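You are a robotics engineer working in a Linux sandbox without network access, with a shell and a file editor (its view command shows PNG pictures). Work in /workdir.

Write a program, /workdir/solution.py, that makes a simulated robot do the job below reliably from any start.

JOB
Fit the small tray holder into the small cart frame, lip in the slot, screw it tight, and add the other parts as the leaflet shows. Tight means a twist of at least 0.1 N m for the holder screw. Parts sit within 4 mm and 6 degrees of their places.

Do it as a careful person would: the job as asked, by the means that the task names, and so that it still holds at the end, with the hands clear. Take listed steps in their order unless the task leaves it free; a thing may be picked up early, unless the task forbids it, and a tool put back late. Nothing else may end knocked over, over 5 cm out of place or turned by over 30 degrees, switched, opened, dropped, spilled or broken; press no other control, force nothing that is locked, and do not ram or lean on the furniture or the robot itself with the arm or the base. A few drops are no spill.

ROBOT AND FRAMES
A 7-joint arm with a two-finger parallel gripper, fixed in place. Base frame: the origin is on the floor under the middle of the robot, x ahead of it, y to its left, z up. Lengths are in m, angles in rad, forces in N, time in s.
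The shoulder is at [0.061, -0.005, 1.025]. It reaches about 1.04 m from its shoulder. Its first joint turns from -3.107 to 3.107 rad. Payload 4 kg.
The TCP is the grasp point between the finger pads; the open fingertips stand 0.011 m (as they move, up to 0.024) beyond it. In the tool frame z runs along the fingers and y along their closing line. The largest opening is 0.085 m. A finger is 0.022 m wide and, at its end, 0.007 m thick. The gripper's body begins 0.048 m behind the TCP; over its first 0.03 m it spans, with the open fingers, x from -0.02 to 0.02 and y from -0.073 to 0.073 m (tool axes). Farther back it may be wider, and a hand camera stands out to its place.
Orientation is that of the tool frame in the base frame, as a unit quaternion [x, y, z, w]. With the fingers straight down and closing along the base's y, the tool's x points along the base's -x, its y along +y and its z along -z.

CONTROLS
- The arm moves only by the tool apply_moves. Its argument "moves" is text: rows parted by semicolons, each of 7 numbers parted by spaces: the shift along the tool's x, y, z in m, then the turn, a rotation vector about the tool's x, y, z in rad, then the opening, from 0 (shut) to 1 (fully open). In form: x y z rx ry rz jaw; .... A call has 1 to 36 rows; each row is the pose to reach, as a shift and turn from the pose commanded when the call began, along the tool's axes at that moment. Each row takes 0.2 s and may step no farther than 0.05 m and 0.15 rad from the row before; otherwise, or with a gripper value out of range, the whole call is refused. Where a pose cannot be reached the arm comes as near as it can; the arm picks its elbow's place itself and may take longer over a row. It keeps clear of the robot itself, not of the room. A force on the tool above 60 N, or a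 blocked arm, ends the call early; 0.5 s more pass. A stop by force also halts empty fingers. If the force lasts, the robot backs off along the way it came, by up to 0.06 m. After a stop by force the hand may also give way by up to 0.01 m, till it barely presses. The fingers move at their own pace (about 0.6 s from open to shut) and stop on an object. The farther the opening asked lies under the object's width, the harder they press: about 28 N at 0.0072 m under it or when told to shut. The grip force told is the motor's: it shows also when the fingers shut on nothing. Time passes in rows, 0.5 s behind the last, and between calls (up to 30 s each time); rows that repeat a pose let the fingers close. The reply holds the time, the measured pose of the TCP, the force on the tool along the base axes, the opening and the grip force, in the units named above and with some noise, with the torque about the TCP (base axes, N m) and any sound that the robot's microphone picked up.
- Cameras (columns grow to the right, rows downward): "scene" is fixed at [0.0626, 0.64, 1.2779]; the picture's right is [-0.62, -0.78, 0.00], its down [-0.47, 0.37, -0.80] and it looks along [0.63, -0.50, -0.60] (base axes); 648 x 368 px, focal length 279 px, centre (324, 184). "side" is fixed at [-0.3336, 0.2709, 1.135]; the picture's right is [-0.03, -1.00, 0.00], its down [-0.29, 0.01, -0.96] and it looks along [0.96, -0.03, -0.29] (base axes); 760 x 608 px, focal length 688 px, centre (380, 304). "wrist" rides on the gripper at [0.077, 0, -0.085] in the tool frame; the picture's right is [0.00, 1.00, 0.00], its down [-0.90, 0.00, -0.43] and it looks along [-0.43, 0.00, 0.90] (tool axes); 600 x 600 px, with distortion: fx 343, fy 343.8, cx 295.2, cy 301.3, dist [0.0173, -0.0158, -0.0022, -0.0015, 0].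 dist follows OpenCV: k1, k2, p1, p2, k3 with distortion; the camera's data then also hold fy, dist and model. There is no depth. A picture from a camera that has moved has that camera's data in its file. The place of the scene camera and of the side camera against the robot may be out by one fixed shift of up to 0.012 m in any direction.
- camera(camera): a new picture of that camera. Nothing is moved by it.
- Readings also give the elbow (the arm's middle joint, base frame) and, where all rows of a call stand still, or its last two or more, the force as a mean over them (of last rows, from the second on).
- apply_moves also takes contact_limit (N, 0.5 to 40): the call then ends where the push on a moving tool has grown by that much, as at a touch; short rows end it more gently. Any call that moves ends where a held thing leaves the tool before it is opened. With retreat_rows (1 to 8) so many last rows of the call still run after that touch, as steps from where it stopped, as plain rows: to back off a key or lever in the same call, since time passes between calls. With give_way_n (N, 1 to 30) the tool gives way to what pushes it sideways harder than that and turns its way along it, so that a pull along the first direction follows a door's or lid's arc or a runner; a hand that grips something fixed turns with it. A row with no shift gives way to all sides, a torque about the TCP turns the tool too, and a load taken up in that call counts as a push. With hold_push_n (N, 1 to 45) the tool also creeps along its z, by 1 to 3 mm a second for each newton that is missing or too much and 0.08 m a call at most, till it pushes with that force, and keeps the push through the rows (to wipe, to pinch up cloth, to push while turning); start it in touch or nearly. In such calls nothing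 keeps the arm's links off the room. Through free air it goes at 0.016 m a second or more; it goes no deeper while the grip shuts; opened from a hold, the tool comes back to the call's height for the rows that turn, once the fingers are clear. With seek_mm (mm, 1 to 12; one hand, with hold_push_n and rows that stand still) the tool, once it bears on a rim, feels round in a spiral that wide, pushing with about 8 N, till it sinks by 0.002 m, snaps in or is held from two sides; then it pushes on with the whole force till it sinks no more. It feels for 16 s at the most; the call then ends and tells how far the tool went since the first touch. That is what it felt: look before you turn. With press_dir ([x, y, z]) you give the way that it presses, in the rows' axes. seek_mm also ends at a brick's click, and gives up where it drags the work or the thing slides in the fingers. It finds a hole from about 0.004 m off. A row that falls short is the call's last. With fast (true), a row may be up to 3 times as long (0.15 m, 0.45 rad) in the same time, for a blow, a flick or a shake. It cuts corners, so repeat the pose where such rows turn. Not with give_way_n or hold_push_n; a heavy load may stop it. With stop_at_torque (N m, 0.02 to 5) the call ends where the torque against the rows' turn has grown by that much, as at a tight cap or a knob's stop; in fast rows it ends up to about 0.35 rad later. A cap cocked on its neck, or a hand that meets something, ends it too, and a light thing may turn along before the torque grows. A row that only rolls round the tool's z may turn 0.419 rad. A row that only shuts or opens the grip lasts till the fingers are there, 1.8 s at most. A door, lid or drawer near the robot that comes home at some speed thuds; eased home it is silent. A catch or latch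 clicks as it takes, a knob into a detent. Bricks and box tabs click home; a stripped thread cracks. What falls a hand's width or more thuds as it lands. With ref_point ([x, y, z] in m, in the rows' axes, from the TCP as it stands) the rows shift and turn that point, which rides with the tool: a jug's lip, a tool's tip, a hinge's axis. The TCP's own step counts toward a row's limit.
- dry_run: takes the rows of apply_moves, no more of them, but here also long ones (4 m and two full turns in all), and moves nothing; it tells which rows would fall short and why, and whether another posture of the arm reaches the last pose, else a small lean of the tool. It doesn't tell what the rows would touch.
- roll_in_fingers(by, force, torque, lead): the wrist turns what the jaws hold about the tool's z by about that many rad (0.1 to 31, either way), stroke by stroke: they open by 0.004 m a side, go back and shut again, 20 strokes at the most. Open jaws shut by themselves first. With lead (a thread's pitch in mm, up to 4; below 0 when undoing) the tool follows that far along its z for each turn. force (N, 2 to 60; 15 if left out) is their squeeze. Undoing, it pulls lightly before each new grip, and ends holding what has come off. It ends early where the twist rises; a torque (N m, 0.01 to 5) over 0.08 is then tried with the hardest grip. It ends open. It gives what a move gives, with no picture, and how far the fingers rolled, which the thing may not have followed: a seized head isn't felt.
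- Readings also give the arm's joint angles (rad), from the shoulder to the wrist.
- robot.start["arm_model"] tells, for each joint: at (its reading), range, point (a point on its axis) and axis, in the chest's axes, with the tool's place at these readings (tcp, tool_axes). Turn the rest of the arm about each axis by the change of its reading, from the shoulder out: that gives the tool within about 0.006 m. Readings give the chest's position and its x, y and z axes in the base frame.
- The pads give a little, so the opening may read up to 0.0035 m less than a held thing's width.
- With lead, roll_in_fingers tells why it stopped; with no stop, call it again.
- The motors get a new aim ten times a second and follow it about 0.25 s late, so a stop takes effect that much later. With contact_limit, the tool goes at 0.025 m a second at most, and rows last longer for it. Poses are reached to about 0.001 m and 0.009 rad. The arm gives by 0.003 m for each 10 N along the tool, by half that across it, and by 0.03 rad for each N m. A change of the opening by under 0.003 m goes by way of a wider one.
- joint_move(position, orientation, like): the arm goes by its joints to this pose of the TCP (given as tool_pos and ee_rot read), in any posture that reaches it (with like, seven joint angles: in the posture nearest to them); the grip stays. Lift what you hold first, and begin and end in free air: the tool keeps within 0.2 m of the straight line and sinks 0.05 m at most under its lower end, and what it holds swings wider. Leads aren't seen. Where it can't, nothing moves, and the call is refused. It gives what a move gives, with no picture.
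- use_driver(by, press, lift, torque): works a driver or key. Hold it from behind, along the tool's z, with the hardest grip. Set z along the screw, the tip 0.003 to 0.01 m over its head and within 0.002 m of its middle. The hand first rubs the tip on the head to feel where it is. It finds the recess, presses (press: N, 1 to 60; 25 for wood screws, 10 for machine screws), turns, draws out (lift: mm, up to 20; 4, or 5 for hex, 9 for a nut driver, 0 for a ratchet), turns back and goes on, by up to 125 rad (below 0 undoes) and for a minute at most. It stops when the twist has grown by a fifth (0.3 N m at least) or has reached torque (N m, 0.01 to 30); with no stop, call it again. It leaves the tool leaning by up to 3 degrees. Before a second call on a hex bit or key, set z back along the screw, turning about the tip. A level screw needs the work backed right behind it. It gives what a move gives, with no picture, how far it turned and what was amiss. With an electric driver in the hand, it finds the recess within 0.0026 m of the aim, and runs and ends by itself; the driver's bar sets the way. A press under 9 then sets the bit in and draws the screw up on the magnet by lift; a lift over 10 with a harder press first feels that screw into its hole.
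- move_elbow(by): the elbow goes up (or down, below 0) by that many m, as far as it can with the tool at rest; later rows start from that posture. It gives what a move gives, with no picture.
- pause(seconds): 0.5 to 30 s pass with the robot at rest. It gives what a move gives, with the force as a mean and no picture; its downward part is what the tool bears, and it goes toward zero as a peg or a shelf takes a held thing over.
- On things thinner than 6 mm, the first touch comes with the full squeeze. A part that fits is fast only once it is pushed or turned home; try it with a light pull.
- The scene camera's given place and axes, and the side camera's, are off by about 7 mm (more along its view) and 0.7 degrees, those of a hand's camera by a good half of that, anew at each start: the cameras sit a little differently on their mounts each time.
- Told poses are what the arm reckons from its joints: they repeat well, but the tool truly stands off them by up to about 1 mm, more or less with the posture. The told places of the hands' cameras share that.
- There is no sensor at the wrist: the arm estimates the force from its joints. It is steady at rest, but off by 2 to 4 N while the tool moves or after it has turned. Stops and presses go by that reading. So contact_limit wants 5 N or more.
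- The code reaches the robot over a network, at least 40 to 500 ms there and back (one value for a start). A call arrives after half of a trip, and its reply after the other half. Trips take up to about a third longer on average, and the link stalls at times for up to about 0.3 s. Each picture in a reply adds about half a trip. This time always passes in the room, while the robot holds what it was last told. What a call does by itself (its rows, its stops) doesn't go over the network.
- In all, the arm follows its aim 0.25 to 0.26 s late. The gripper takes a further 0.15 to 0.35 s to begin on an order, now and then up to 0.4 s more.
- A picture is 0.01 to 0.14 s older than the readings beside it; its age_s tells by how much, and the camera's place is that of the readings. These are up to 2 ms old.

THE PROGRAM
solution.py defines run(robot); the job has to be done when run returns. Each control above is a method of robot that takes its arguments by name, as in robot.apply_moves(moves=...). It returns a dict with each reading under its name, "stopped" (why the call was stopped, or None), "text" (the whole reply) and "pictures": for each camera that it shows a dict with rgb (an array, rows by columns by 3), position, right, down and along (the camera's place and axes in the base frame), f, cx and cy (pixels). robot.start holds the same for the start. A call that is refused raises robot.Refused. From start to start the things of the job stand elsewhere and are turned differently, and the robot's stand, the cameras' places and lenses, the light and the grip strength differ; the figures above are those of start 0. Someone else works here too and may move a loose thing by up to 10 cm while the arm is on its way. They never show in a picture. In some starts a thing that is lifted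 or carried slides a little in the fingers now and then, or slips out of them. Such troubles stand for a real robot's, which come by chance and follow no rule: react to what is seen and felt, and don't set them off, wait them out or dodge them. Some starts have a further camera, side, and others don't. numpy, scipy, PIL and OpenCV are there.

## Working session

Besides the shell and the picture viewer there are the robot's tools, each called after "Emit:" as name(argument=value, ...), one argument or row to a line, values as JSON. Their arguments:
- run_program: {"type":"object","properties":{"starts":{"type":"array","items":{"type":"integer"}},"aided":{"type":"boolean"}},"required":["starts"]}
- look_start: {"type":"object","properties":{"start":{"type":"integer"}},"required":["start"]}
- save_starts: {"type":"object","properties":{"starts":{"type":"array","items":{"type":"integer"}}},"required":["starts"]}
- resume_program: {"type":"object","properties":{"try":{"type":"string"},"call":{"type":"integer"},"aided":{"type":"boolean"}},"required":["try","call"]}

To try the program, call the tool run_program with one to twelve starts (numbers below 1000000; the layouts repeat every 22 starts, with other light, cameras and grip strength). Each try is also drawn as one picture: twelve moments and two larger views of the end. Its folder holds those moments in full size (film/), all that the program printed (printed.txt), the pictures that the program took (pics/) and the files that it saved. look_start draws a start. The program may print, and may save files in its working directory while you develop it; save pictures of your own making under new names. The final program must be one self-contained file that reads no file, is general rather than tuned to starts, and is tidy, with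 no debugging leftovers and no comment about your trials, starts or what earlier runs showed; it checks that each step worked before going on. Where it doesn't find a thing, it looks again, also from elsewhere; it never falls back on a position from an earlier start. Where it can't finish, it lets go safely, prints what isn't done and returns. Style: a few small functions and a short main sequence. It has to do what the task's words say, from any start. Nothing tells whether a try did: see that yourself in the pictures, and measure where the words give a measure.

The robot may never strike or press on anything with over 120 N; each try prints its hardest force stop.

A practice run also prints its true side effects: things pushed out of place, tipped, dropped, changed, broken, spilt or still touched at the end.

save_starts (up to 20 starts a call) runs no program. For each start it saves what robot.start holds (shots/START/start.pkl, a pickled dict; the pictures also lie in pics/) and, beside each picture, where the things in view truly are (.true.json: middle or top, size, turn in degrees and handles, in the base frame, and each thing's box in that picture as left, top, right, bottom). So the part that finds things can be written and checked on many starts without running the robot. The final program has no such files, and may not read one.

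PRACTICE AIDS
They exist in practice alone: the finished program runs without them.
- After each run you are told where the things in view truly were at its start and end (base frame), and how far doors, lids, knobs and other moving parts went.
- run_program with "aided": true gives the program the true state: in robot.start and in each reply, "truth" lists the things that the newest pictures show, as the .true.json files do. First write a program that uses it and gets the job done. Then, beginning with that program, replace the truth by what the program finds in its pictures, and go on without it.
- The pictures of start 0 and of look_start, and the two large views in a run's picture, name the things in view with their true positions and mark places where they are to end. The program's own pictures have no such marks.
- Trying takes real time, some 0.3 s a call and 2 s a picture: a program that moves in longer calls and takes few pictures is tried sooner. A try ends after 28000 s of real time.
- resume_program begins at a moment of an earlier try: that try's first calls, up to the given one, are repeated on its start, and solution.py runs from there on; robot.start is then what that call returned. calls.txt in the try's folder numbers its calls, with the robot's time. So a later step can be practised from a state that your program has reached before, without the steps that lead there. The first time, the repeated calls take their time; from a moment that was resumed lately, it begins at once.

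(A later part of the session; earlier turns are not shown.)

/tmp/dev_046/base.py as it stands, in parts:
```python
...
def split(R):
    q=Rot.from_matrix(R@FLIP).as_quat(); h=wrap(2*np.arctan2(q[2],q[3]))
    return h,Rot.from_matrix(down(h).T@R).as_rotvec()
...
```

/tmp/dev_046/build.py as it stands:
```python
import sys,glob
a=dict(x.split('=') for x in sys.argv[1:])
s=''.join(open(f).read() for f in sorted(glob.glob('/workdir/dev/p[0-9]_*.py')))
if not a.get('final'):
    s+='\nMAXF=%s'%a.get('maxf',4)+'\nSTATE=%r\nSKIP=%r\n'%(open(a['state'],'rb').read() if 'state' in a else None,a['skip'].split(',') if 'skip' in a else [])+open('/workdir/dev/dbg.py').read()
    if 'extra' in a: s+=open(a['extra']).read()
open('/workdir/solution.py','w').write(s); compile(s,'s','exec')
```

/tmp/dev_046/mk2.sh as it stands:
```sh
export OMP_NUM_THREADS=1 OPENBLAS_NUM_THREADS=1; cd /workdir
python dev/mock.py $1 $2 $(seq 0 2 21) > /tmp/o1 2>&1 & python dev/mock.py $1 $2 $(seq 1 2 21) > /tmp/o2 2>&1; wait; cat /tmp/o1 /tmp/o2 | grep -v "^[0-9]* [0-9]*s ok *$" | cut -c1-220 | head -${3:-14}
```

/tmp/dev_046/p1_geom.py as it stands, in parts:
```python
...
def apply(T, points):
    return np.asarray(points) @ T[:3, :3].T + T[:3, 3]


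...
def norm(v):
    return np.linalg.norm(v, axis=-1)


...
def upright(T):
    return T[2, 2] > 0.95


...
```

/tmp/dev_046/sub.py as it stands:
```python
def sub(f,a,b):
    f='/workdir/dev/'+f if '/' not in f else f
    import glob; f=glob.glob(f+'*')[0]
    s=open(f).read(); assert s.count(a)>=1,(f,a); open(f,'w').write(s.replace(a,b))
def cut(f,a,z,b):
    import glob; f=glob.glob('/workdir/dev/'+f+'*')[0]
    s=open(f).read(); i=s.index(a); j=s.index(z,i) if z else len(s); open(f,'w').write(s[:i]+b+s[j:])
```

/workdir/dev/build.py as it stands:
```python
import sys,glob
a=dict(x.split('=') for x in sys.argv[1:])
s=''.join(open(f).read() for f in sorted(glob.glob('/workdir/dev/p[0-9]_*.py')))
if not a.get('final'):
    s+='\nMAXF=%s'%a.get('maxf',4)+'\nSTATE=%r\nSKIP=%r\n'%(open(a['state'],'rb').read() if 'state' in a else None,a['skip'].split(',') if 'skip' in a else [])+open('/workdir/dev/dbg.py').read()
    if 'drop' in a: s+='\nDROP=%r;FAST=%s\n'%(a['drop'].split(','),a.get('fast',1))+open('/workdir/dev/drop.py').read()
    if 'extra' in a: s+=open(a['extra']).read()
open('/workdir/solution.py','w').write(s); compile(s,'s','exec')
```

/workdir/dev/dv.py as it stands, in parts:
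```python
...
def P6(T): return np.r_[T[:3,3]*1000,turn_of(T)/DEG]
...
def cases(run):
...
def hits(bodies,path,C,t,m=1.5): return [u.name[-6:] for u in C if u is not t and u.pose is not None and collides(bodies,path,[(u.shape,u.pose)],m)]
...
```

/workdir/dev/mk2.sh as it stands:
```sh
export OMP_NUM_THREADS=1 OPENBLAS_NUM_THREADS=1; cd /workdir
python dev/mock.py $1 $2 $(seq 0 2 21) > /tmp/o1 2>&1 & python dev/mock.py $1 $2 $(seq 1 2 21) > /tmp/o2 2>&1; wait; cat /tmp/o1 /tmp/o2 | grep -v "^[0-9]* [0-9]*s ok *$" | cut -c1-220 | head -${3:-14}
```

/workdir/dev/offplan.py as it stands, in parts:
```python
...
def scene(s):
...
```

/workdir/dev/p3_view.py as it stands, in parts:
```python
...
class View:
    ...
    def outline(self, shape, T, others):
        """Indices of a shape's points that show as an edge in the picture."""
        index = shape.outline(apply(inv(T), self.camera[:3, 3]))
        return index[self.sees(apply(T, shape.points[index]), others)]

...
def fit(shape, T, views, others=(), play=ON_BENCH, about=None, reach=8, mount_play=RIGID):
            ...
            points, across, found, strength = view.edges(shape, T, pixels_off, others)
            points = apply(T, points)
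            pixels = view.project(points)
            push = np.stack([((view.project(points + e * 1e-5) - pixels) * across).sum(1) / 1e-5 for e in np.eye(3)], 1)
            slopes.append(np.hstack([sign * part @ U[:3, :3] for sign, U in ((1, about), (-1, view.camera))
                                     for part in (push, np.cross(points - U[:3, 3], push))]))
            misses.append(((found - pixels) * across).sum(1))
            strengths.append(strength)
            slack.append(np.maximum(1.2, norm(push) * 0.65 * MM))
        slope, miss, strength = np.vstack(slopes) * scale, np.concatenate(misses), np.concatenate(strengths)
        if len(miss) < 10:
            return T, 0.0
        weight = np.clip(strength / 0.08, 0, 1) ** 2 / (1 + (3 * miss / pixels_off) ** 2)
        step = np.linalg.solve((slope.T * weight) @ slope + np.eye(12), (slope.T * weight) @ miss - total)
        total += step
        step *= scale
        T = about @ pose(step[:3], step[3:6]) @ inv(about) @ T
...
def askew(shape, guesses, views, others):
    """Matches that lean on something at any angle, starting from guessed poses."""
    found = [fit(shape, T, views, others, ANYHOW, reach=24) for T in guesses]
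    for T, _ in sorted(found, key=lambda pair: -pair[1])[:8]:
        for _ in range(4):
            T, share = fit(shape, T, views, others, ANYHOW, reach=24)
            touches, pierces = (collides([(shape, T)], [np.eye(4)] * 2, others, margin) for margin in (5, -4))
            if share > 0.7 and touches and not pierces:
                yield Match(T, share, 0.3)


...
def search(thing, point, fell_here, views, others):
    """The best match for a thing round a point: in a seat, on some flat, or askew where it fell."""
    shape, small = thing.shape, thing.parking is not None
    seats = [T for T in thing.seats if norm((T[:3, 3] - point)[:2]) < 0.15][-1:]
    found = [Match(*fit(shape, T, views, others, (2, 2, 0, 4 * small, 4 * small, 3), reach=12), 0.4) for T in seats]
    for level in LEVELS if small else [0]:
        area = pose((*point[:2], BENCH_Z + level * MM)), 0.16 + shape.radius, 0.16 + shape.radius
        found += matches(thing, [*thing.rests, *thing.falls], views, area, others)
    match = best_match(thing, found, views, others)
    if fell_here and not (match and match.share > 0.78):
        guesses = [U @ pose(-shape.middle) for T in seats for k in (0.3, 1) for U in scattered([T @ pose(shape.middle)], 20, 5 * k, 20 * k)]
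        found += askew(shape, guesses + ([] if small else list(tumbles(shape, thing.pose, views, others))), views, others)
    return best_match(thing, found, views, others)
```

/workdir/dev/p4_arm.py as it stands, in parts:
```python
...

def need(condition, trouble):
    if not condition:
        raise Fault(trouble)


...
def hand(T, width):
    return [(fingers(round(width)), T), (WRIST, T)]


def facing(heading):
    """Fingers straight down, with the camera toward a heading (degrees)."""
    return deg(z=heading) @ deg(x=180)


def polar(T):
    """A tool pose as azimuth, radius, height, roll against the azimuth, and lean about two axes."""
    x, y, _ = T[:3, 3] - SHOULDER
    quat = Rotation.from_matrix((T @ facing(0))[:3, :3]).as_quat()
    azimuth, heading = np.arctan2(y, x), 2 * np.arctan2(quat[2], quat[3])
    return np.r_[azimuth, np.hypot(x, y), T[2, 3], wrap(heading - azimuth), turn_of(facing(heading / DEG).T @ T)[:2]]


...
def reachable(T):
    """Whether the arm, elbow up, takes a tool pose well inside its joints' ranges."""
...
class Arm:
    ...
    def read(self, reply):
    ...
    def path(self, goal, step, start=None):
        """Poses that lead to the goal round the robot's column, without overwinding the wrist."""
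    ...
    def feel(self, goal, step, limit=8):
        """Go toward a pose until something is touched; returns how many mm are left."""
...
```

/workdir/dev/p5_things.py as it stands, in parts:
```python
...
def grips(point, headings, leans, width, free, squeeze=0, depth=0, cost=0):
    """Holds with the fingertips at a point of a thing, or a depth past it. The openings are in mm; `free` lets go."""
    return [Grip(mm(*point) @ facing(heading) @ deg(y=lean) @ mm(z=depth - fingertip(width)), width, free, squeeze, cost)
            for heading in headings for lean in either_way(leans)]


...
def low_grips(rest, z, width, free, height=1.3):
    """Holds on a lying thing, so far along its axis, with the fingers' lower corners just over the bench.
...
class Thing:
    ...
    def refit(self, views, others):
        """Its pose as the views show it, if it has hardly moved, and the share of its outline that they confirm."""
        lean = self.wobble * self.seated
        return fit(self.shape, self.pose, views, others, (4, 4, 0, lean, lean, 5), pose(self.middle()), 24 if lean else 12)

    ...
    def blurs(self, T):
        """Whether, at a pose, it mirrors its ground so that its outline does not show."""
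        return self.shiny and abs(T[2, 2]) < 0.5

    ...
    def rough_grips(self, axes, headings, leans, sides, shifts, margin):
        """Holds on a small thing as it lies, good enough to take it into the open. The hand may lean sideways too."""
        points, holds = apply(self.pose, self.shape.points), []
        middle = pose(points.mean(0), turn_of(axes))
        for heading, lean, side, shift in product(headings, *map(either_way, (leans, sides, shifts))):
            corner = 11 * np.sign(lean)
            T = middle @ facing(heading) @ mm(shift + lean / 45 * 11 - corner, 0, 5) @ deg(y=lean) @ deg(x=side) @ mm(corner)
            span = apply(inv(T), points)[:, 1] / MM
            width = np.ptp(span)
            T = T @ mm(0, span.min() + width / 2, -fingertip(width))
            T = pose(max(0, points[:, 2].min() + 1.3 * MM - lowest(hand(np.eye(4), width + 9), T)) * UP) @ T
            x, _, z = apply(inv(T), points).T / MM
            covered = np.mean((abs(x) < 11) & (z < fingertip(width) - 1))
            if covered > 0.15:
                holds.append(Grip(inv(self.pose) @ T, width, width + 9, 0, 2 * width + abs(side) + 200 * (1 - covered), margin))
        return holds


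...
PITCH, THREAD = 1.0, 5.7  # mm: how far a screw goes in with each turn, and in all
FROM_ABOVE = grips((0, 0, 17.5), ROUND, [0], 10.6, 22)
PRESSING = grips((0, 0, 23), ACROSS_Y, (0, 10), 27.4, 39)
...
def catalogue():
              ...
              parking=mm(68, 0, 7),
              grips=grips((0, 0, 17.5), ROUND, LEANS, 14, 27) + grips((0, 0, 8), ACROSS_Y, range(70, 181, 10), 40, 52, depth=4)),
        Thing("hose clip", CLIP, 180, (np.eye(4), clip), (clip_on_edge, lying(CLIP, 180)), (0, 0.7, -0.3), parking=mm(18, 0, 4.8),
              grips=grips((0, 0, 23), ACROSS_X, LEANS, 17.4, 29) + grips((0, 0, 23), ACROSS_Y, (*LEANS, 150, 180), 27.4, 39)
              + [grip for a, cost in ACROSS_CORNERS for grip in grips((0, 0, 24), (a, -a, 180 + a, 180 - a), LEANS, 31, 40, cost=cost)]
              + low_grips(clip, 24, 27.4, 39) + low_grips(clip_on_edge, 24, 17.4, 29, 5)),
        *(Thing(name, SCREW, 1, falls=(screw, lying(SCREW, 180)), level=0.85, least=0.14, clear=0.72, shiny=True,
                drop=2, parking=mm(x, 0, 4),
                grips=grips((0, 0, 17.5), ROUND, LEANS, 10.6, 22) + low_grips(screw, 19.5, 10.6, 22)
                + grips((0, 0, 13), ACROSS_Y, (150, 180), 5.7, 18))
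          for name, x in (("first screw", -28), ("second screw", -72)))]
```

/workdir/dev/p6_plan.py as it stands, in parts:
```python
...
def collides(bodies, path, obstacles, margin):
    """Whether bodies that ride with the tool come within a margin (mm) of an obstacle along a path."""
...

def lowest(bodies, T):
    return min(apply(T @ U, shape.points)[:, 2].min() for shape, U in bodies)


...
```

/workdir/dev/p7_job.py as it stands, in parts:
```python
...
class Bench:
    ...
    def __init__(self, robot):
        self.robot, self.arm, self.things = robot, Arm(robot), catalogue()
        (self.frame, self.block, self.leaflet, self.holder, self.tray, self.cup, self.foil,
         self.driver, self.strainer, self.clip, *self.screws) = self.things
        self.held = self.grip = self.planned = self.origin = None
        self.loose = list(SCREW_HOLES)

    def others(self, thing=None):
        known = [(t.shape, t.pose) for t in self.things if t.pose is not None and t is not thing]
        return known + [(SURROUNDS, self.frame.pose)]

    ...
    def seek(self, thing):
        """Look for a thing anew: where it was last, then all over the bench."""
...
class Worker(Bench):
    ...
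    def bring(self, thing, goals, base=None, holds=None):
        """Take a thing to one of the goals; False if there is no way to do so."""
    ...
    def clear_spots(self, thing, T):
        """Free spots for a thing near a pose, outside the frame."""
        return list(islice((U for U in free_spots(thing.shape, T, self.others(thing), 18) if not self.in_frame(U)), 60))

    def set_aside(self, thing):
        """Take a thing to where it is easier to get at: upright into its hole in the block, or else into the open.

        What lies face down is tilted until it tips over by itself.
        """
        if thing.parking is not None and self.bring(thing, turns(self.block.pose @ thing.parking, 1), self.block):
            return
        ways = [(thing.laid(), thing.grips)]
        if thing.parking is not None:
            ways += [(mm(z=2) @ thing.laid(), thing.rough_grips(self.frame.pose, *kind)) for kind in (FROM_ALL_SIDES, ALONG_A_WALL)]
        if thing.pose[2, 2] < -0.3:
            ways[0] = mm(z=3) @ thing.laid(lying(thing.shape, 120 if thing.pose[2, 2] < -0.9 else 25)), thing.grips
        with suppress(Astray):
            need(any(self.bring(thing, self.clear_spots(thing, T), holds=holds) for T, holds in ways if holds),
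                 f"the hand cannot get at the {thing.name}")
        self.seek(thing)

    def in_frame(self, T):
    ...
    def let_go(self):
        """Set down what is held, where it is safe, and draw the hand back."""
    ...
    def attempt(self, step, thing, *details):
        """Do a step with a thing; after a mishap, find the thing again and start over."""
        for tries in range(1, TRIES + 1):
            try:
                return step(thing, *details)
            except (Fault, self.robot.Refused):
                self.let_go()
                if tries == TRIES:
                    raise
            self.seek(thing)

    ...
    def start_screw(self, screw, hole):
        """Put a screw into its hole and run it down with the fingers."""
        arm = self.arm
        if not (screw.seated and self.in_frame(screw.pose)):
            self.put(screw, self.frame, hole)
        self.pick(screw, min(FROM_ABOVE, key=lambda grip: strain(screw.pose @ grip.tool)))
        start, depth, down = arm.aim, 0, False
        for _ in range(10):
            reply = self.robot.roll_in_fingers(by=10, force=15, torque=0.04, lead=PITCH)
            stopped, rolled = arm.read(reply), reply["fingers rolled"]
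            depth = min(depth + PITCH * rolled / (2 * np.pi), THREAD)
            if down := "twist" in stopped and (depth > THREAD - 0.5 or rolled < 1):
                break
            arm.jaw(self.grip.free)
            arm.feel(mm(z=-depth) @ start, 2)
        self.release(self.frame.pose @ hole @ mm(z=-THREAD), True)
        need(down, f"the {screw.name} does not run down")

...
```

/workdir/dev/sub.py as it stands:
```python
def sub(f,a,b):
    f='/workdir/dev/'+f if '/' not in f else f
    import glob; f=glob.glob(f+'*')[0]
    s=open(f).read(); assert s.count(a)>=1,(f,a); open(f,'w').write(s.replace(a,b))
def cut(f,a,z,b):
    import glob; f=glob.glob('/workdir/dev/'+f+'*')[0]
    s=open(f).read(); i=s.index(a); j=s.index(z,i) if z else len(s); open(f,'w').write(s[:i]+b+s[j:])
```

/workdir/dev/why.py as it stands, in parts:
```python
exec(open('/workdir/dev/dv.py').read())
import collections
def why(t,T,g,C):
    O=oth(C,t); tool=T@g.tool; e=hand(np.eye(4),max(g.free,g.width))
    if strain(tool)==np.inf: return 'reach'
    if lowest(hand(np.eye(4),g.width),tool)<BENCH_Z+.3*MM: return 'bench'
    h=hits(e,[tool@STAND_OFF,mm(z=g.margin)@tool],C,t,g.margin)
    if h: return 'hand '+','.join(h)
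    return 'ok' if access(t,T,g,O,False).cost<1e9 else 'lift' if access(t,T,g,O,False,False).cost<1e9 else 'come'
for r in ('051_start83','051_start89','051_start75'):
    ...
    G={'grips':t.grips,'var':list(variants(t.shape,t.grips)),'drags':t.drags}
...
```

View /tmp/m.png

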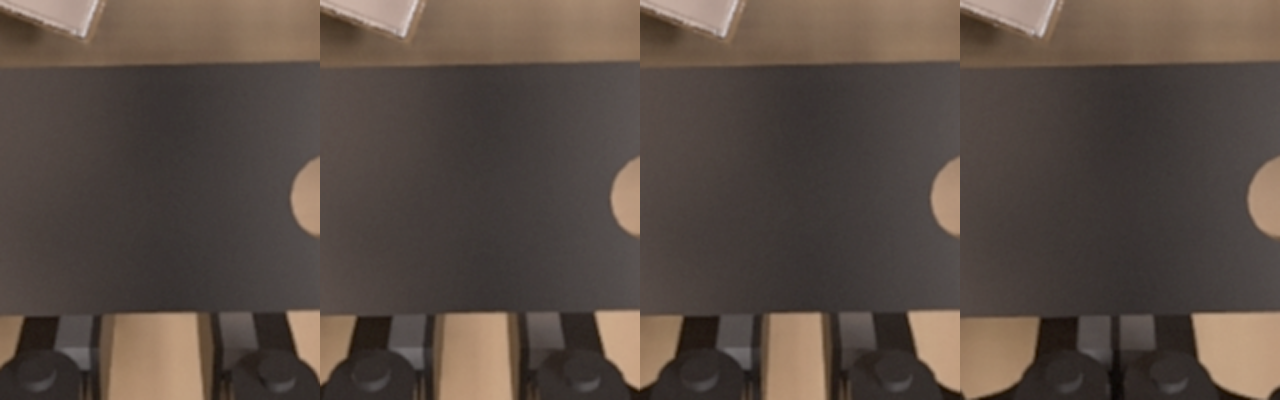

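```bash
cd /workdir; cat > /tmp/e.py <<'E'
exec(open('/workdir/dev/sub.py').read())
sub('p5_things','''grips=grips((0, 0, 17.5), ROUND, LEANS, 10.6, 22) + low_grips(screw, 19.5, 10.6, 22)
                + grips''','''grips=[grip for a in LEANS for grip in grips((0, 0, max(14.5, 12 + a / 7)), ROUND, [a], 10.6, 22)]
                + low_grips(screw, 19.5, 10.6, 22, 0.5) + grips''')
sub('p5_things','FROM_ABOVE = grips((0, 0, 17.5)','FROM_ABOVE = grips((0, 0, 15)')
sub('p5_things','.min() + 1.3 * MM - lowest','.min() + 0.6 * MM - lowest')
sub('p7_job','arm.feel(mm(z=-depth) @ start, 2)','arm.feel(mm(z=min(0, 2.7 - depth)) @ start, 2)')
sub('p3_view','slack.append(np.maximum(1.2, norm(push) * 0.65 * MM))','slack.append(np.maximum(1.2, norm(push) * 0.65 * MM) * np.clip(strength / 0.25, 1, 1.6))')
sub('p3_view','4 * small, 3), reach=12), 0.4)','4 * small, 3), reach=12), 0.6)')
sub('p4_arm','''def need(''','''class Blocked(Fault):
    """The hand cannot get at a thing."""


def need(''')
sub('p7_job','''            need(any(self.bring(thing, self.clear_spots(thing, T), holds=holds) for T, holds in ways if holds),
                 f"the hand cannot get at the {thing.name}")
        self.seek(thing)
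''','''            if not any(self.bring(thing, self.clear_spots(thing, T), holds=holds) for T, holds in ways if holds):
                raise Blocked(f"the hand cannot get at the {thing.name}")
        self.seek(thing)

    def make_room(self, thing):
        """Set aside the loose part that lies nearest to a thing, if there is one that has not given way before."""
        for gap, other in product((15, 40, 80), self.things):
            if (other.grips and not other.seated and other not in (thing, *self.given_way)
                    and touching((other.shape, other.pose), [(thing.shape, thing.pose)], gap)):
                self.given_way.append(other)
                self.seek(other)
                with suppress(Blocked):
                    return self.attempt(self.set_aside, other)
''')
sub('p7_job','''            except (Fault, self.robot.Refused):
                self.let_go()
                if tries == TRIES:
                    raise
''','''            except (Fault, self.robot.Refused) as trouble:
                self.let_go()
                if tries == TRIES:
                    raise
                if isinstance(trouble, Blocked):
                    self.make_room(thing)
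''')
sub('p7_job','self.loose = list(SCREW_HOLES)','self.loose, self.given_way = list(SCREW_HOLES), []')
sub('p6_plan','''def lowest(''','''def touching(body, obstacles, margin):
    return collides([body], [np.eye(4)] * 2, obstacles, margin)


def lowest(''')
sub('p3_view','''            touches, pierces = (collides([(shape, T)], [np.eye(4)] * 2, others, margin) for margin in (5, -4))
            if share > 0.7 and touches and not pierces:''','''            if share > 0.7 and touching((shape, T), others, 5) and not touching((shape, T), others[:1], -4):''')
E
python /tmp/e.py; cat > /tmp/t.py <<'E'
exec(open('/workdir/dev/dv.py').read())
import collections
S=collections.defaultdict(list)
for r in sorted(glob.glob('/workdir/runs/05[01]*'))[int(sys.argv[1])::2]:
  r=r.split('/')[-1]
  for c in cases(r):
    if c.kind!='confirm' or c.thing.blurs(c.T): continue
    key={'first screw':'r screw','second screw':'r screw','screwdriver':'driver'}.get(c.name,c.name)
    d=min([norm(t['centre']-apply(c.T,c.shape.middle)) for t in c.truth or [] if key in t['name']],default=1)
    c.thing.pose=c.T; c.thing.seated=key=='driver' and upright(c.T); v=c.view()
    if len(v.outline(c.shape,c.T,c.others))<20: continue
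    T,s=c.thing.refit([v],c.others); S[key,d<.008].append((round(float(s),2),r[-2:]+'@%d'%c.n))
for k in sorted(S): print(k[0],bool(k[1]),len(S[k]),sorted(S[k],reverse=not k[1])[:3])
E
export OMP_NUM_THREADS=1; python /tmp/t.py 0 > /tmp/o1 & python /tmp/t.py 1 > /tmp/o2; wait; cat /tmp/o1 /tmp/o2 | sort | tr -d "'()"; cp /tmp/t.py dev/cv.py
```

```text
drip tray False 1 [0.26, 57@272]
drip tray True 13 [0.85, 81@363, 0.85, 87@344, 0.86, 53@468]
drip tray True 27 [0.85, 68@419, 0.86, 68@405, 0.87, 59@324]
driver False 1 [0.16, 66@288]
driver False 3 [0.61, 53@363, 0.13, 58@324, 0.11, 65@283]
driver True 87 [0.61, 69@522, 0.61, 84@345, 0.64, 53@394]
driver True 96 [0.65, 66@333, 0.71, 66@300, 0.73, 70@233]
foil insert False 2 [0.66, 68@383, 0.57, 68@401]
foil insert False 3 [0.12, 69@587, 0.07, 84@368, 0.04, 63@328]
foil insert True 13 [0.84, 81@357, 0.91, 61@445, 0.93, 65@467]
foil insert True 24 [0.22, 85@317, 0.35, 90@408, 0.58, 68@369]
grease cup True 20 [0.63, 61@53, 0.75, 61@43, 0.77, 61@78]
grease cup True 36 [0.78, 80@261, 0.79, 68@60, 0.8, 83@53]
hose clip False 4 [0.45, 81@471, 0.41, 81@460, 0.24, 89@43]
hose clip True 34 [0.52, 62@464, 0.63, 68@478, 0.69, 88@466]
hose clip True 35 [0.39, 81@451, 0.44, 81@433, 0.48, 81@481]
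r screw False 2 [0.82, 84@174, 0.73, 67@139]
r screw False 2 [0.91, 57@86, 0.82, 80@124]
r screw True 90 [0.69, 69@199, 0.73, 61@122, 0.75, 61@126]
r screw True 94 [0.71, 68@149, 0.72, 59@156, 0.72, 68@131]
strainer False 1 [0.0, 66@42]
strainer True 24 [0.83, 65@60, 0.88, 63@56, 0.89, 58@45]
strainer True 39 [0.58, 90@62, 0.73, 90@480, 0.87, 90@496]
tray holder False 1 [0.04, 53@86]
tray holder True 23 [0.8, 67@103, 0.81, 81@104, 0.82, 81@114]
tray holder True 26 [0.78, 70@84, 0.83, 59@89, 0.83, 68@126]
```

```bash
cd /workdir; cat > /tmp/t.py <<'E'
import sys; sys.path.insert(0,'/workdir/dev')
exec(open('/workdir/dev/offplan.py').read().split("if __name__")[0])
F,C=scene(16); print(P6(F)); t=C[11] if (inv(F)@C[11].pose)[1,3]>.1 and abs((inv(F)@C[11].pose)[0,3])<.1 else C[10]
for u in C: print(u.name[-6:],P6(inv(F)@u.pose)[[0,1,5]].round(),end='; ')
print()
for head in (90,270):
  for lean in (-3,0,2,4):
    for side in (-20,-10,0,10,20):
      for y in np.arange(126,145,.5):
        T=F@mm(-49.2,y,14.5)@deg(x=-lean)@deg(y=side)@facing(head)@mm(z=-24.6)
        if not collides(hand(np.eye(4),19),[T,T],[(FRAME,F)],0): break
      w=T[:3,3]-HAND_LENGTH*T[:3,2]-SHOULDER
      print(head,lean,side,'edge',y-11,'span %.3f'%norm(w),'roll %.2f'%polar(T)[3],reachable(T),hits(hand(np.eye(4),19),[T,mm(z=100)@T],C,t,0))
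E
python /tmp/t.py | awk 'NR<3 || $3==0 || $2==0'
```

```text
[ 580.88 -314.14  740.     -0.     -0.   -134.66]
frame [0. 0. 0.]; block [-275.  100.    0.]; eaflet [-68. 175.  -3.]; holder [-296.  -90.   -0.]; p tray [264. 105.  75.]; se cup [ 275. -135.  152.]; insert [ 443. -130.   -0.]; Traceback (most recent call last):
  File "/tmp/t.py", line 4, in <module>
    for u in C: print(u.name[-6:],P6(inv(F)@u.pose)[[0,1,5]].round(),end='; ')
                                     ~~~~~~^~~~~~~
ValueError: matmul: Input operand 1 does not have enough dimensions (has 0, gufunc core with signature (n?,k),(k,m?)->(n?,m?) requires 1)
```

```bash
cd /workdir; sed -i 's/^for u in C: print/for u in C[8:]: print/' /tmp/t.py; python /tmp/t.py | awk 'NR<3 || $3==0 || $2==0'
```

```text
[ 580.88 -314.14  740.     -0.     -0.   -134.66]
rainer [-104. -175.   92.]; e clip [-161.   14.   22.];  screw [-81.  42.   0.];  screw [-49. 122.   0.]; 
90 -3 0 edge 128.0 span 0.738 roll -0.26 False ['eaflet']
90 0 -20 edge 133.5 span 0.795 roll -0.27 False ['frame', 'eaflet']
90 0 -10 edge 127.0 span 0.770 roll -0.27 False ['eaflet']
90 0 0 edge 124.0 span 0.751 roll -0.26 False ['eaflet']
90 0 10 edge 124.0 span 0.737 roll -0.26 False ['eaflet']
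90 0 20 edge 124.0 span 0.728 roll -0.25 True ['eaflet']
90 2 0 edge 122.5 span 0.760 roll -0.26 False ['eaflet']
90 4 0 edge 121.0 span 0.770 roll -0.26 False ['eaflet']
270 -3 0 edge 128.0 span 0.738 roll 2.88 False []
270 0 -20 edge 133.5 span 0.795 roll 2.87 False ['frame']
270 0 -10 edge 127.0 span 0.770 roll 2.87 False []
270 0 0 edge 124.0 span 0.751 roll 2.88 False []
270 0 10 edge 124.0 span 0.737 roll 2.88 False []
270 0 20 edge 124.0 span 0.728 roll 2.89 False []
270 2 0 edge 122.5 span 0.760 roll 2.88 False []
270 4 0 edge 121.0 span 0.770 roll 2.88 False []
```

```bash
cd /workdir; python dev/build.py maxf=1 && sh dev/mk2.sh 2>&1 | tail | cut -c1-200; python dev/build.py maxf=20 && python dev/mock.py 13 | head -3 | cut -c1-200
```

```text
16 52s ['Stopped: the hand cannot get at the second screw. Not done: '] ['@18 the hand cannot get at the second screw']  [-49.2 122.3   0. ] y-0 t0.0 
5 15s ok  ['hit@63', 'hit@64'] 
7 19s ok  ['reach@164', 'reach@170'] 
13 11s ok   
```

Emit:
run_program(
  starts=[71,72,73,74,76,77,78,79,97,111,105,91],
  aided=true,
)

```text
start 71: the program ran to its end; ended at 1431 s after 484 calls; force stops 0; side effects: none; picture: runs/054_start71/film.png
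truly, at the start (base frame, m): small tray holder middle [0.482, 0.101, 0.769], turned -166.0 degrees; grease cup middle [0.396, -0.292, 0.755], turned 109.0 degrees; foil insert middle [0.439, -0.527, 0.756], turned -156.0 degrees; small drip tray middle [0.638, -0.425, 0.763], turned -134.0 degrees; drain strainer middle [0.744, -0.053, 0.754], turned 73.0 degrees; holder screw middle [0.575, -0.224, 0.751], turned 175.0 degrees; holder screw middle [0.607, -0.111, 0.751], turned 22.0 degrees
truly, at the end (base frame, m): small tray holder middle [0.577, -0.157, 0.816], turned -90.0 degrees; grease cup middle [0.579, -0.157, 0.776], turned 90.0 degrees; foil insert middle [0.581, -0.158, 0.779], turned 90.0 degrees; small drip tray middle [0.581, -0.156, 0.83], turned -90.0 degrees; drain strainer middle [0.581, -0.156, 0.816], turned 70.0 degrees; holder screw middle [0.48, -0.214, 0.82], turned 115.0 degrees; holder screw middle [0.48, -0.098, 0.82], turned 29.0 degrees; hose clip middle [0.579, -0.262, 0.834], turned -90.0 degrees
END calls 484 ['@79 the second screw does not sit as it should', '@117 the fingers missed the tray holder']

start 72: the program ran to its end; ended at 1394 s after 420 calls; force stops 0; side effects: none; picture: runs/054_start72/film.png
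truly, at the start (base frame, m): small tray holder middle [0.446, 0.131, 0.769], turned -93.0 degrees; grease cup middle [0.512, -0.182, 0.755], turned 147.0 degrees; foil insert middle [0.394, -0.623, 0.756], turned -63.0 degrees; small drip tray middle [0.58, -0.512, 0.763], turned 9.0 degrees; drain strainer middle [0.719, 0.171, 0.754], turned -150.0 degrees; holder screw middle [0.721, 0.243, 0.751], turned -109.0 degrees; hose clip middle [0.678, -0.012, 0.757], turned 158.0 degrees
truly, at the end (base frame, m): small tray holder middle [0.527, -0.155, 0.816], turned -90.0 degrees; grease cup middle [0.531, -0.157, 0.776], turned 90.0 degrees; foil insert middle [0.53, -0.157, 0.779], turned -90.0 degrees; small drip tray middle [0.531, -0.155, 0.83], turned -90.0 degrees; drain strainer middle [0.531, -0.155, 0.816], turned 177.0 degrees; holder screw middle [0.43, -0.098, 0.82], turned -54.0 degrees; holder screw middle [0.43, -0.214, 0.82], turned 134.0 degrees; hose clip middle [0.529, -0.262, 0.834], turned 90.0 degrees; grease catcher leaflet middle [0.847, -0.177, 0.873], turned -88.0 degrees
END calls 420 []

start 73: the program ran to its end; ended at 2248 s after 806 calls; force stops 0; side effects: gc liner broken; picture: runs/054_start73/film.png
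truly, at the start (base frame, m): small tray holder middle [0.337, -0.144, 0.769], turned -87.0 degrees; grease cup middle [0.303, -0.65, 0.755], turned 65.0 degrees; foil insert middle [0.304, -0.828, 0.756], turned 102.0 degrees; small drip tray middle [0.532, -0.684, 0.763], turned 55.0 degrees; drain strainer middle [0.393, -0.465, 0.754], turned 7.0 degrees; holder screw middle [0.513, -0.405, 0.751], turned 123.0 degrees; holder screw middle [0.604, 0.032, 0.751], turned -74.0 degrees; hose clip middle [0.358, -0.361, 0.757], turned -158.0 degrees
truly, at the end (base frame, m): small tray holder middle [0.427, -0.405, 0.816], turned -90.0 degrees; grease cup middle [0.43, -0.407, 0.776], turned 90.0 degrees; foil insert middle [0.303, -0.829, 0.756], turned 102.0 degrees; small drip tray middle [0.532, -0.684, 0.763], turned 55.0 degrees; drain strainer middle [0.53, -0.199, 0.761], turned 108.0 degrees; holder screw middle [0.33, -0.464, 0.82], turned 17.0 degrees; holder screw middle [0.33, -0.348, 0.82], turned -120.0 degrees; hose clip middle [0.529, -0.149, 0.762], turned 62.0 degrees; grease catcher leaflet middle [0.748, -0.322, 0.873], turned -93.0 degrees
END calls 806 ['@64 the held thing fell', '@65 the strainer left the fingers', '@279 the screwdriver sits askew in the fingers', '@423 the held thing fell', '@427 the foil insert left the fingers', '@455 the foil insert left the fingers', '@513 the foil insert left the fingers', '@571 the foil insert left the fingers', '@629 the foil insert left the fingers', '@687 the foil insert left the fingers', '@746 the foil insert left the fingers', '@803 the foil insert left the fingers']

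start 74: the program ran to its end; ended at 1710 s after 584 calls; force stops 0; side effects: gc liner broken; picture: runs/054_start74/film.png
truly, at the start (base frame, m): small tray holder middle [0.126, 0.472, 0.769], turned 70.0 degrees; grease cup middle [0.339, 0.337, 0.755], turned 150.0 degrees; foil insert middle [0.447, 0.098, 0.756], turned -152.0 degrees; small drip tray middle [0.627, 0.177, 0.763], turned 117.0 degrees; drain strainer middle [0.207, 0.787, 0.754], turned -117.0 degrees; holder screw middle [0.395, 0.423, 0.751], turned 65.0 degrees; holder screw middle [0.351, 0.447, 0.751], turned 25.0 degrees; hose clip middle [0.318, 0.666, 0.749], turned 73.0 degrees
truly, at the end (base frame, m): small tray holder middle [0.376, 0.368, 0.816], turned -45.0 degrees; grease cup middle [0.38, 0.371, 0.776], turned -45.0 degrees; foil insert middle [0.451, 0.09, 0.756], turned -154.0 degrees; small drip tray middle [0.627, 0.177, 0.763], turned 117.0 degrees; drain strainer middle [0.207, 0.787, 0.754], turned -117.0 degrees; holder screw middle [0.35, 0.258, 0.82], turned 39.0 degrees; holder screw middle [0.268, 0.34, 0.82], turned -74.0 degrees; hose clip middle [0.318, 0.666, 0.749], turned 73.0 degrees; grease catcher leaflet middle [0.604, 0.586, 0.873], turned -51.0 degrees
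END calls 584 ['@133 stopped in row 20: the held thing left the tool; the command', '@134 the tray holder left the fingers', '@281 the screwdriver sits askew in the fingers', '@398 the foil insert left the fingers', '@407 the hand cannot get at the foil insert', '@447 the foil insert left the fingers', '@456 the hand cannot get at the foil insert', '@497 the foil insert left the fingers', '@532 the foil insert left the fingers', '@542 the hand cannot get at the foil insert', '@581 the foil insert left the fingers']

start 76: the program ran to its end; ended at 1037 s after 344 calls; force stops 0; side effects: none; picture: runs/054_start76/film.png
truly, at the start (base frame, m): small tray holder middle [0.406, 0.334, 0.769], turned -85.0 degrees; grease cup middle [0.37, -0.215, 0.755], turned 115.0 degrees; foil insert middle [0.32, -0.361, 0.756], turned -65.0 degrees; small drip tray middle [0.575, -0.264, 0.763], turned 178.0 degrees; drain strainer middle [0.622, 0.126, 0.754], turned 5.0 degrees; holder screw middle [0.327, 0.092, 0.751], turned 14.0 degrees; holder screw middle [0.488, 0.088, 0.751], turned 43.0 degrees; hose clip middle [0.745, 0.313, 0.757], turned 63.0 degrees
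truly, at the end (base frame, m): small tray holder middle [0.477, 0.045, 0.816], turned -90.0 degrees; grease cup middle [0.48, 0.043, 0.776], turned -90.0 degrees; foil insert middle [0.48, 0.044, 0.779], turned 90.0 degrees; small drip tray middle [0.481, 0.045, 0.83], turned -90.0 degrees; drain strainer middle [0.482, 0.044, 0.816], turned 6.0 degrees; holder screw middle [0.38, 0.102, 0.82], turned 2.0 degrees; holder screw middle [0.38, -0.014, 0.82], turned -58.0 degrees; hose clip middle [0.479, -0.062, 0.834], turned -90.0 degrees; grease catcher leaflet middle [0.818, 0.044, 0.873], turned -90.0 degrees
END calls 344 []

start 77: the program ran to its end; ended at 1688 s after 583 calls; force stops 0; side effects: none; picture: runs/054_start77/film.png
truly, at the start (base frame, m): small tray holder middle [0.478, 0.202, 0.769], turned -72.0 degrees; grease cup middle [0.428, -0.336, 0.755], turned -102.0 degrees; foil insert middle [0.602, -0.455, 0.756], turned -52.0 degrees; small drip tray middle [0.64, -0.282, 0.763], turned 170.0 degrees; drain strainer middle [0.636, -0.12, 0.754], turned -115.0 degrees; holder screw middle [0.775, 0.294, 0.751], turned -115.0 degrees; hose clip middle [0.636, 0.257, 0.757], turned 27.0 degrees
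truly, at the end (base frame, m): small tray holder middle [0.577, -0.055, 0.816], turned -90.0 degrees; grease cup middle [0.58, -0.057, 0.776], turned -90.0 degrees; foil insert middle [0.58, -0.058, 0.779], turned -90.0 degrees; small drip tray middle [0.582, -0.055, 0.83], turned -90.0 degrees; drain strainer middle [0.582, -0.055, 0.816], turned 109.0 degrees; holder screw middle [0.48, -0.114, 0.82], turned 59.0 degrees; holder screw middle [0.48, 0.002, 0.82], turned 169.0 degrees; hose clip middle [0.579, -0.162, 0.834], turned -90.0 degrees
END calls 583 ['@70 stopped in row 7: the held thing left the tool; the commande', '@71 the strainer left the fingers', '@278 a screw does not get tight', '@489 a pose is out of reach', '@522 stopped in row 8: the held thing left the tool; the commande', '@523 the strainer left the fingers']

start 78: the program ran to its end; ended at 1325 s after 443 calls; force stops 0; side effects: none; picture: runs/054_start78/film.png
truly, at the start (base frame, m): small tray holder middle [0.445, 0.185, 0.769], turned 87.0 degrees; grease cup middle [0.545, -0.139, 0.755], turned 151.0 degrees; foil insert middle [0.538, -0.561, 0.756], turned -97.0 degrees; small drip tray middle [0.458, -0.354, 0.763], turned -153.0 degrees; drain strainer middle [0.538, 0.046, 0.754], turned -108.0 degrees; holder screw middle [0.755, 0.229, 0.751], turned 50.0 degrees; cross screwdriver middle [0.566, 0.358, 0.755], turned 28.0 degrees
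truly, at the end (base frame, m): small tray holder middle [0.526, -0.105, 0.816], turned -90.0 degrees; grease cup middle [0.53, -0.106, 0.776], turned -90.0 degrees; foil insert middle [0.53, -0.105, 0.779], turned -90.0 degrees; small drip tray middle [0.53, -0.105, 0.83], turned -90.0 degrees; drain strainer middle [0.53, -0.105, 0.816], turned 165.0 degrees; holder screw middle [0.43, -0.164, 0.82], turned -33.0 degrees; hose clip middle [0.529, -0.212, 0.834], turned -90.0 degrees; grease catcher leaflet middle [0.862, -0.09, 0.873], turned -87.0 degrees
END calls 443 []

start 79: the program ran to its end; ended at 1064 s after 361 calls; force stops 0; side effects: none; picture: runs/054_start79/film.png
truly, at the start (base frame, m): small tray holder middle [0.429, 0.17, 0.769], turned -99.0 degrees; grease cup middle [0.39, -0.352, 0.755], turned 111.0 degrees; foil insert middle [0.388, -0.53, 0.756], turned 151.0 degrees; small drip tray middle [0.628, -0.449, 0.763], turned 37.0 degrees; drain strainer middle [0.696, 0.019, 0.754], turned 121.0 degrees; holder screw middle [0.499, -0.063, 0.751], turned -177.0 degrees; holder screw middle [0.572, 0.08, 0.751], turned 92.0 degrees; hose clip middle [0.683, 0.283, 0.757], turned 109.0 degrees; cross screwdriver middle [0.467, 0.324, 0.755], turned -10.0 degrees
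truly, at the end (base frame, m): small tray holder middle [0.526, -0.105, 0.816], turned -90.0 degrees; grease cup middle [0.53, -0.107, 0.776], turned 90.0 degrees; foil insert middle [0.53, -0.106, 0.779], turned 90.0 degrees; small drip tray middle [0.53, -0.105, 0.83], turned -90.0 degrees; drain strainer middle [0.53, -0.105, 0.816], turned 119.0 degrees; holder screw middle [0.43, -0.164, 0.82], turned 26.0 degrees; hose clip middle [0.529, -0.212, 0.834], turned -90.0 degrees; grease catcher leaflet middle [0.854, -0.17, 0.873], turned -90.0 degrees
END calls 361 []

start 97: the program ran to its end; ended at 1123 s after 360 calls; force stops 0; side effects: none; picture: runs/054_start97/film.png
truly, at the start (base frame, m): small tray holder middle [0.395, 0.023, 0.769], turned -90.0 degrees; grease cup middle [0.337, -0.465, 0.755], turned -168.0 degrees; foil insert middle [0.422, -0.684, 0.756], turned -38.0 degrees; small drip tray middle [0.557, -0.435, 0.763], turned -22.0 degrees; drain strainer middle [0.546, 0.238, 0.754], turned -71.0 degrees; holder screw middle [0.5, -0.29, 0.751], turned -144.0 degrees; hose clip middle [0.517, -0.228, 0.757], turned -58.0 degrees
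truly, at the end (base frame, m): small tray holder middle [0.477, -0.205, 0.816], turned -90.0 degrees; grease cup middle [0.479, -0.207, 0.776], turned 90.0 degrees; foil insert middle [0.481, -0.206, 0.779], turned -90.0 degrees; small drip tray middle [0.481, -0.206, 0.83], turned -90.0 degrees; drain strainer middle [0.481, -0.206, 0.816], turned -135.0 degrees; holder screw middle [0.38, -0.264, 0.82], turned -91.0 degrees; hose clip middle [0.479, -0.312, 0.834], turned 90.0 degrees; grease catcher leaflet middle [0.788, -0.278, 0.873], turned -91.0 degrees
END calls 360 []

start 111: the program ran to its end; ended at 630 s after 256 calls; force stops 0; side effects: none; picture: runs/054_start111/film.png
truly, at the start (base frame, m): small tray holder middle [0.482, 0.229, 0.769], turned 92.0 degrees; grease cup middle [0.456, -0.266, 0.755], turned 25.0 degrees; foil insert middle [0.507, -0.518, 0.756], turned 20.0 degrees; small drip tray middle [0.725, -0.398, 0.763], turned -104.0 degrees; drain strainer middle [0.675, 0.372, 0.754], turned -57.0 degrees; holder screw middle [0.631, 0.014, 0.751], turned -120.0 degrees; hose clip middle [0.652, -0.021, 0.757], turned -89.0 degrees
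truly, at the end (base frame, m): small tray holder middle [0.577, -0.055, 0.816], turned -90.0 degrees; grease cup middle [0.456, -0.266, 0.755], turned 25.0 degrees; foil insert middle [0.507, -0.518, 0.756], turned 20.0 degrees; small drip tray middle [0.725, -0.398, 0.763], turned -104.0 degrees; drain strainer middle [0.675, 0.372, 0.754], turned -57.0 degrees; holder screw middle [0.511, 0.08, 0.751], turned 129.0 degrees; holder screw middle [0.476, -0.015, 0.83], turned -10.0 degrees; hose clip middle [0.679, 0.201, 0.762], turned -61.0 degrees; grease catcher leaflet middle [0.88, 0.025, 0.873], turned -94.0 degrees
END calls 256 ['@89 the tray holder is not where it was', '@151 the first screw does not sit as it should', '@255 the first screw is not to be seen']

start 105: the program ran to its end; ended at 1153 s after 366 calls; force stops 0; side effects: none; picture: runs/054_start105/film.png
truly, at the start (base frame, m): small tray holder middle [0.397, 0.139, 0.769], turned -1.0 degrees; grease cup middle [0.57, -0.071, 0.755], turned -92.0 degrees; foil insert middle [0.455, -0.615, 0.756], turned 16.0 degrees; small drip tray middle [0.484, -0.403, 0.763], turned 19.0 degrees; drain strainer middle [0.529, 0.188, 0.754], turned 147.0 degrees; holder screw middle [0.742, 0.153, 0.751], turned 74.0 degrees; holder screw middle [0.685, 0.232, 0.751], turned -101.0 degrees; hose clip middle [0.704, -0.027, 0.757], turned 152.0 degrees
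truly, at the end (base frame, m): small tray holder middle [0.526, -0.105, 0.816], turned -90.0 degrees; grease cup middle [0.53, -0.106, 0.776], turned -90.0 degrees; foil insert middle [0.53, -0.106, 0.779], turned -90.0 degrees; small drip tray middle [0.53, -0.106, 0.83], turned -91.0 degrees; drain strainer middle [0.53, -0.106, 0.816], turned 117.0 degrees; holder screw middle [0.43, -0.048, 0.82], turned 23.0 degrees; holder screw middle [0.43, -0.164, 0.82], turned -175.0 degrees; hose clip middle [0.529, -0.212, 0.834], turned 90.0 degrees; grease catcher leaflet middle [0.861, -0.164, 0.873], turned -91.0 degrees
END calls 366 []

start 91: the program ran to its end; ended at 1670 s after 526 calls; force stops 0; side effects: none; picture: runs/054_start91/film.png
truly, at the start (base frame, m): small tray holder middle [0.48, -0.155, 0.769], turned -131.0 degrees; grease cup middle [0.086, -0.446, 0.755], turned 150.0 degrees; foil insert middle [-0.016, -0.617, 0.756], turned 131.0 degrees; small drip tray middle [0.224, -0.613, 0.763], turned 139.0 degrees; drain strainer middle [0.224, -0.287, 0.754], turned 119.0 degrees; holder screw middle [0.418, -0.379, 0.751], turned 159.0 degrees; holder screw middle [0.804, -0.348, 0.751], turned 142.0 degrees; hose clip middle [0.326, -0.354, 0.757], turned 76.0 degrees
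truly, at the end (base frame, m): small tray holder middle [0.334, -0.411, 0.816], turned -135.0 degrees; grease cup middle [0.053, -0.48, 0.755], turned 176.0 degrees; foil insert middle [-0.016, -0.617, 0.756], turned 131.0 degrees; small drip tray middle [0.224, -0.695, 0.763], turned 109.0 degrees; drain strainer middle [0.224, -0.287, 0.754], turned 119.0 degrees; holder screw middle [0.223, -0.385, 0.82], turned 54.0 degrees; holder screw middle [0.305, -0.303, 0.82], turned 98.0 degrees; hose clip middle [0.587, -0.303, 0.762], turned 164.0 degrees; cross screwdriver middle [0.282, -0.421, 0.803], turned 179.0 degrees; grease catcher leaflet middle [0.561, -0.602, 0.873], turned -128.0 degrees
END calls 526 ['@62 the second screw does not sit as it should', '@111 a pose is out of reach', '@324 the screwdriver sits askew in the fingers', '@377 the screwdriver left the fingers', '@387 the hand cannot get at the screwdriver', '@399 the grease cup is not where it was', '@441 the hand cannot get at the screwdriver', '@502 the hand cannot get at the screwdriver', '@510 the hand cannot get at the screwdriver', '@517 the hand cannot get at the screwdriver', '@525 the hand cannot get at the screwdriver']
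```

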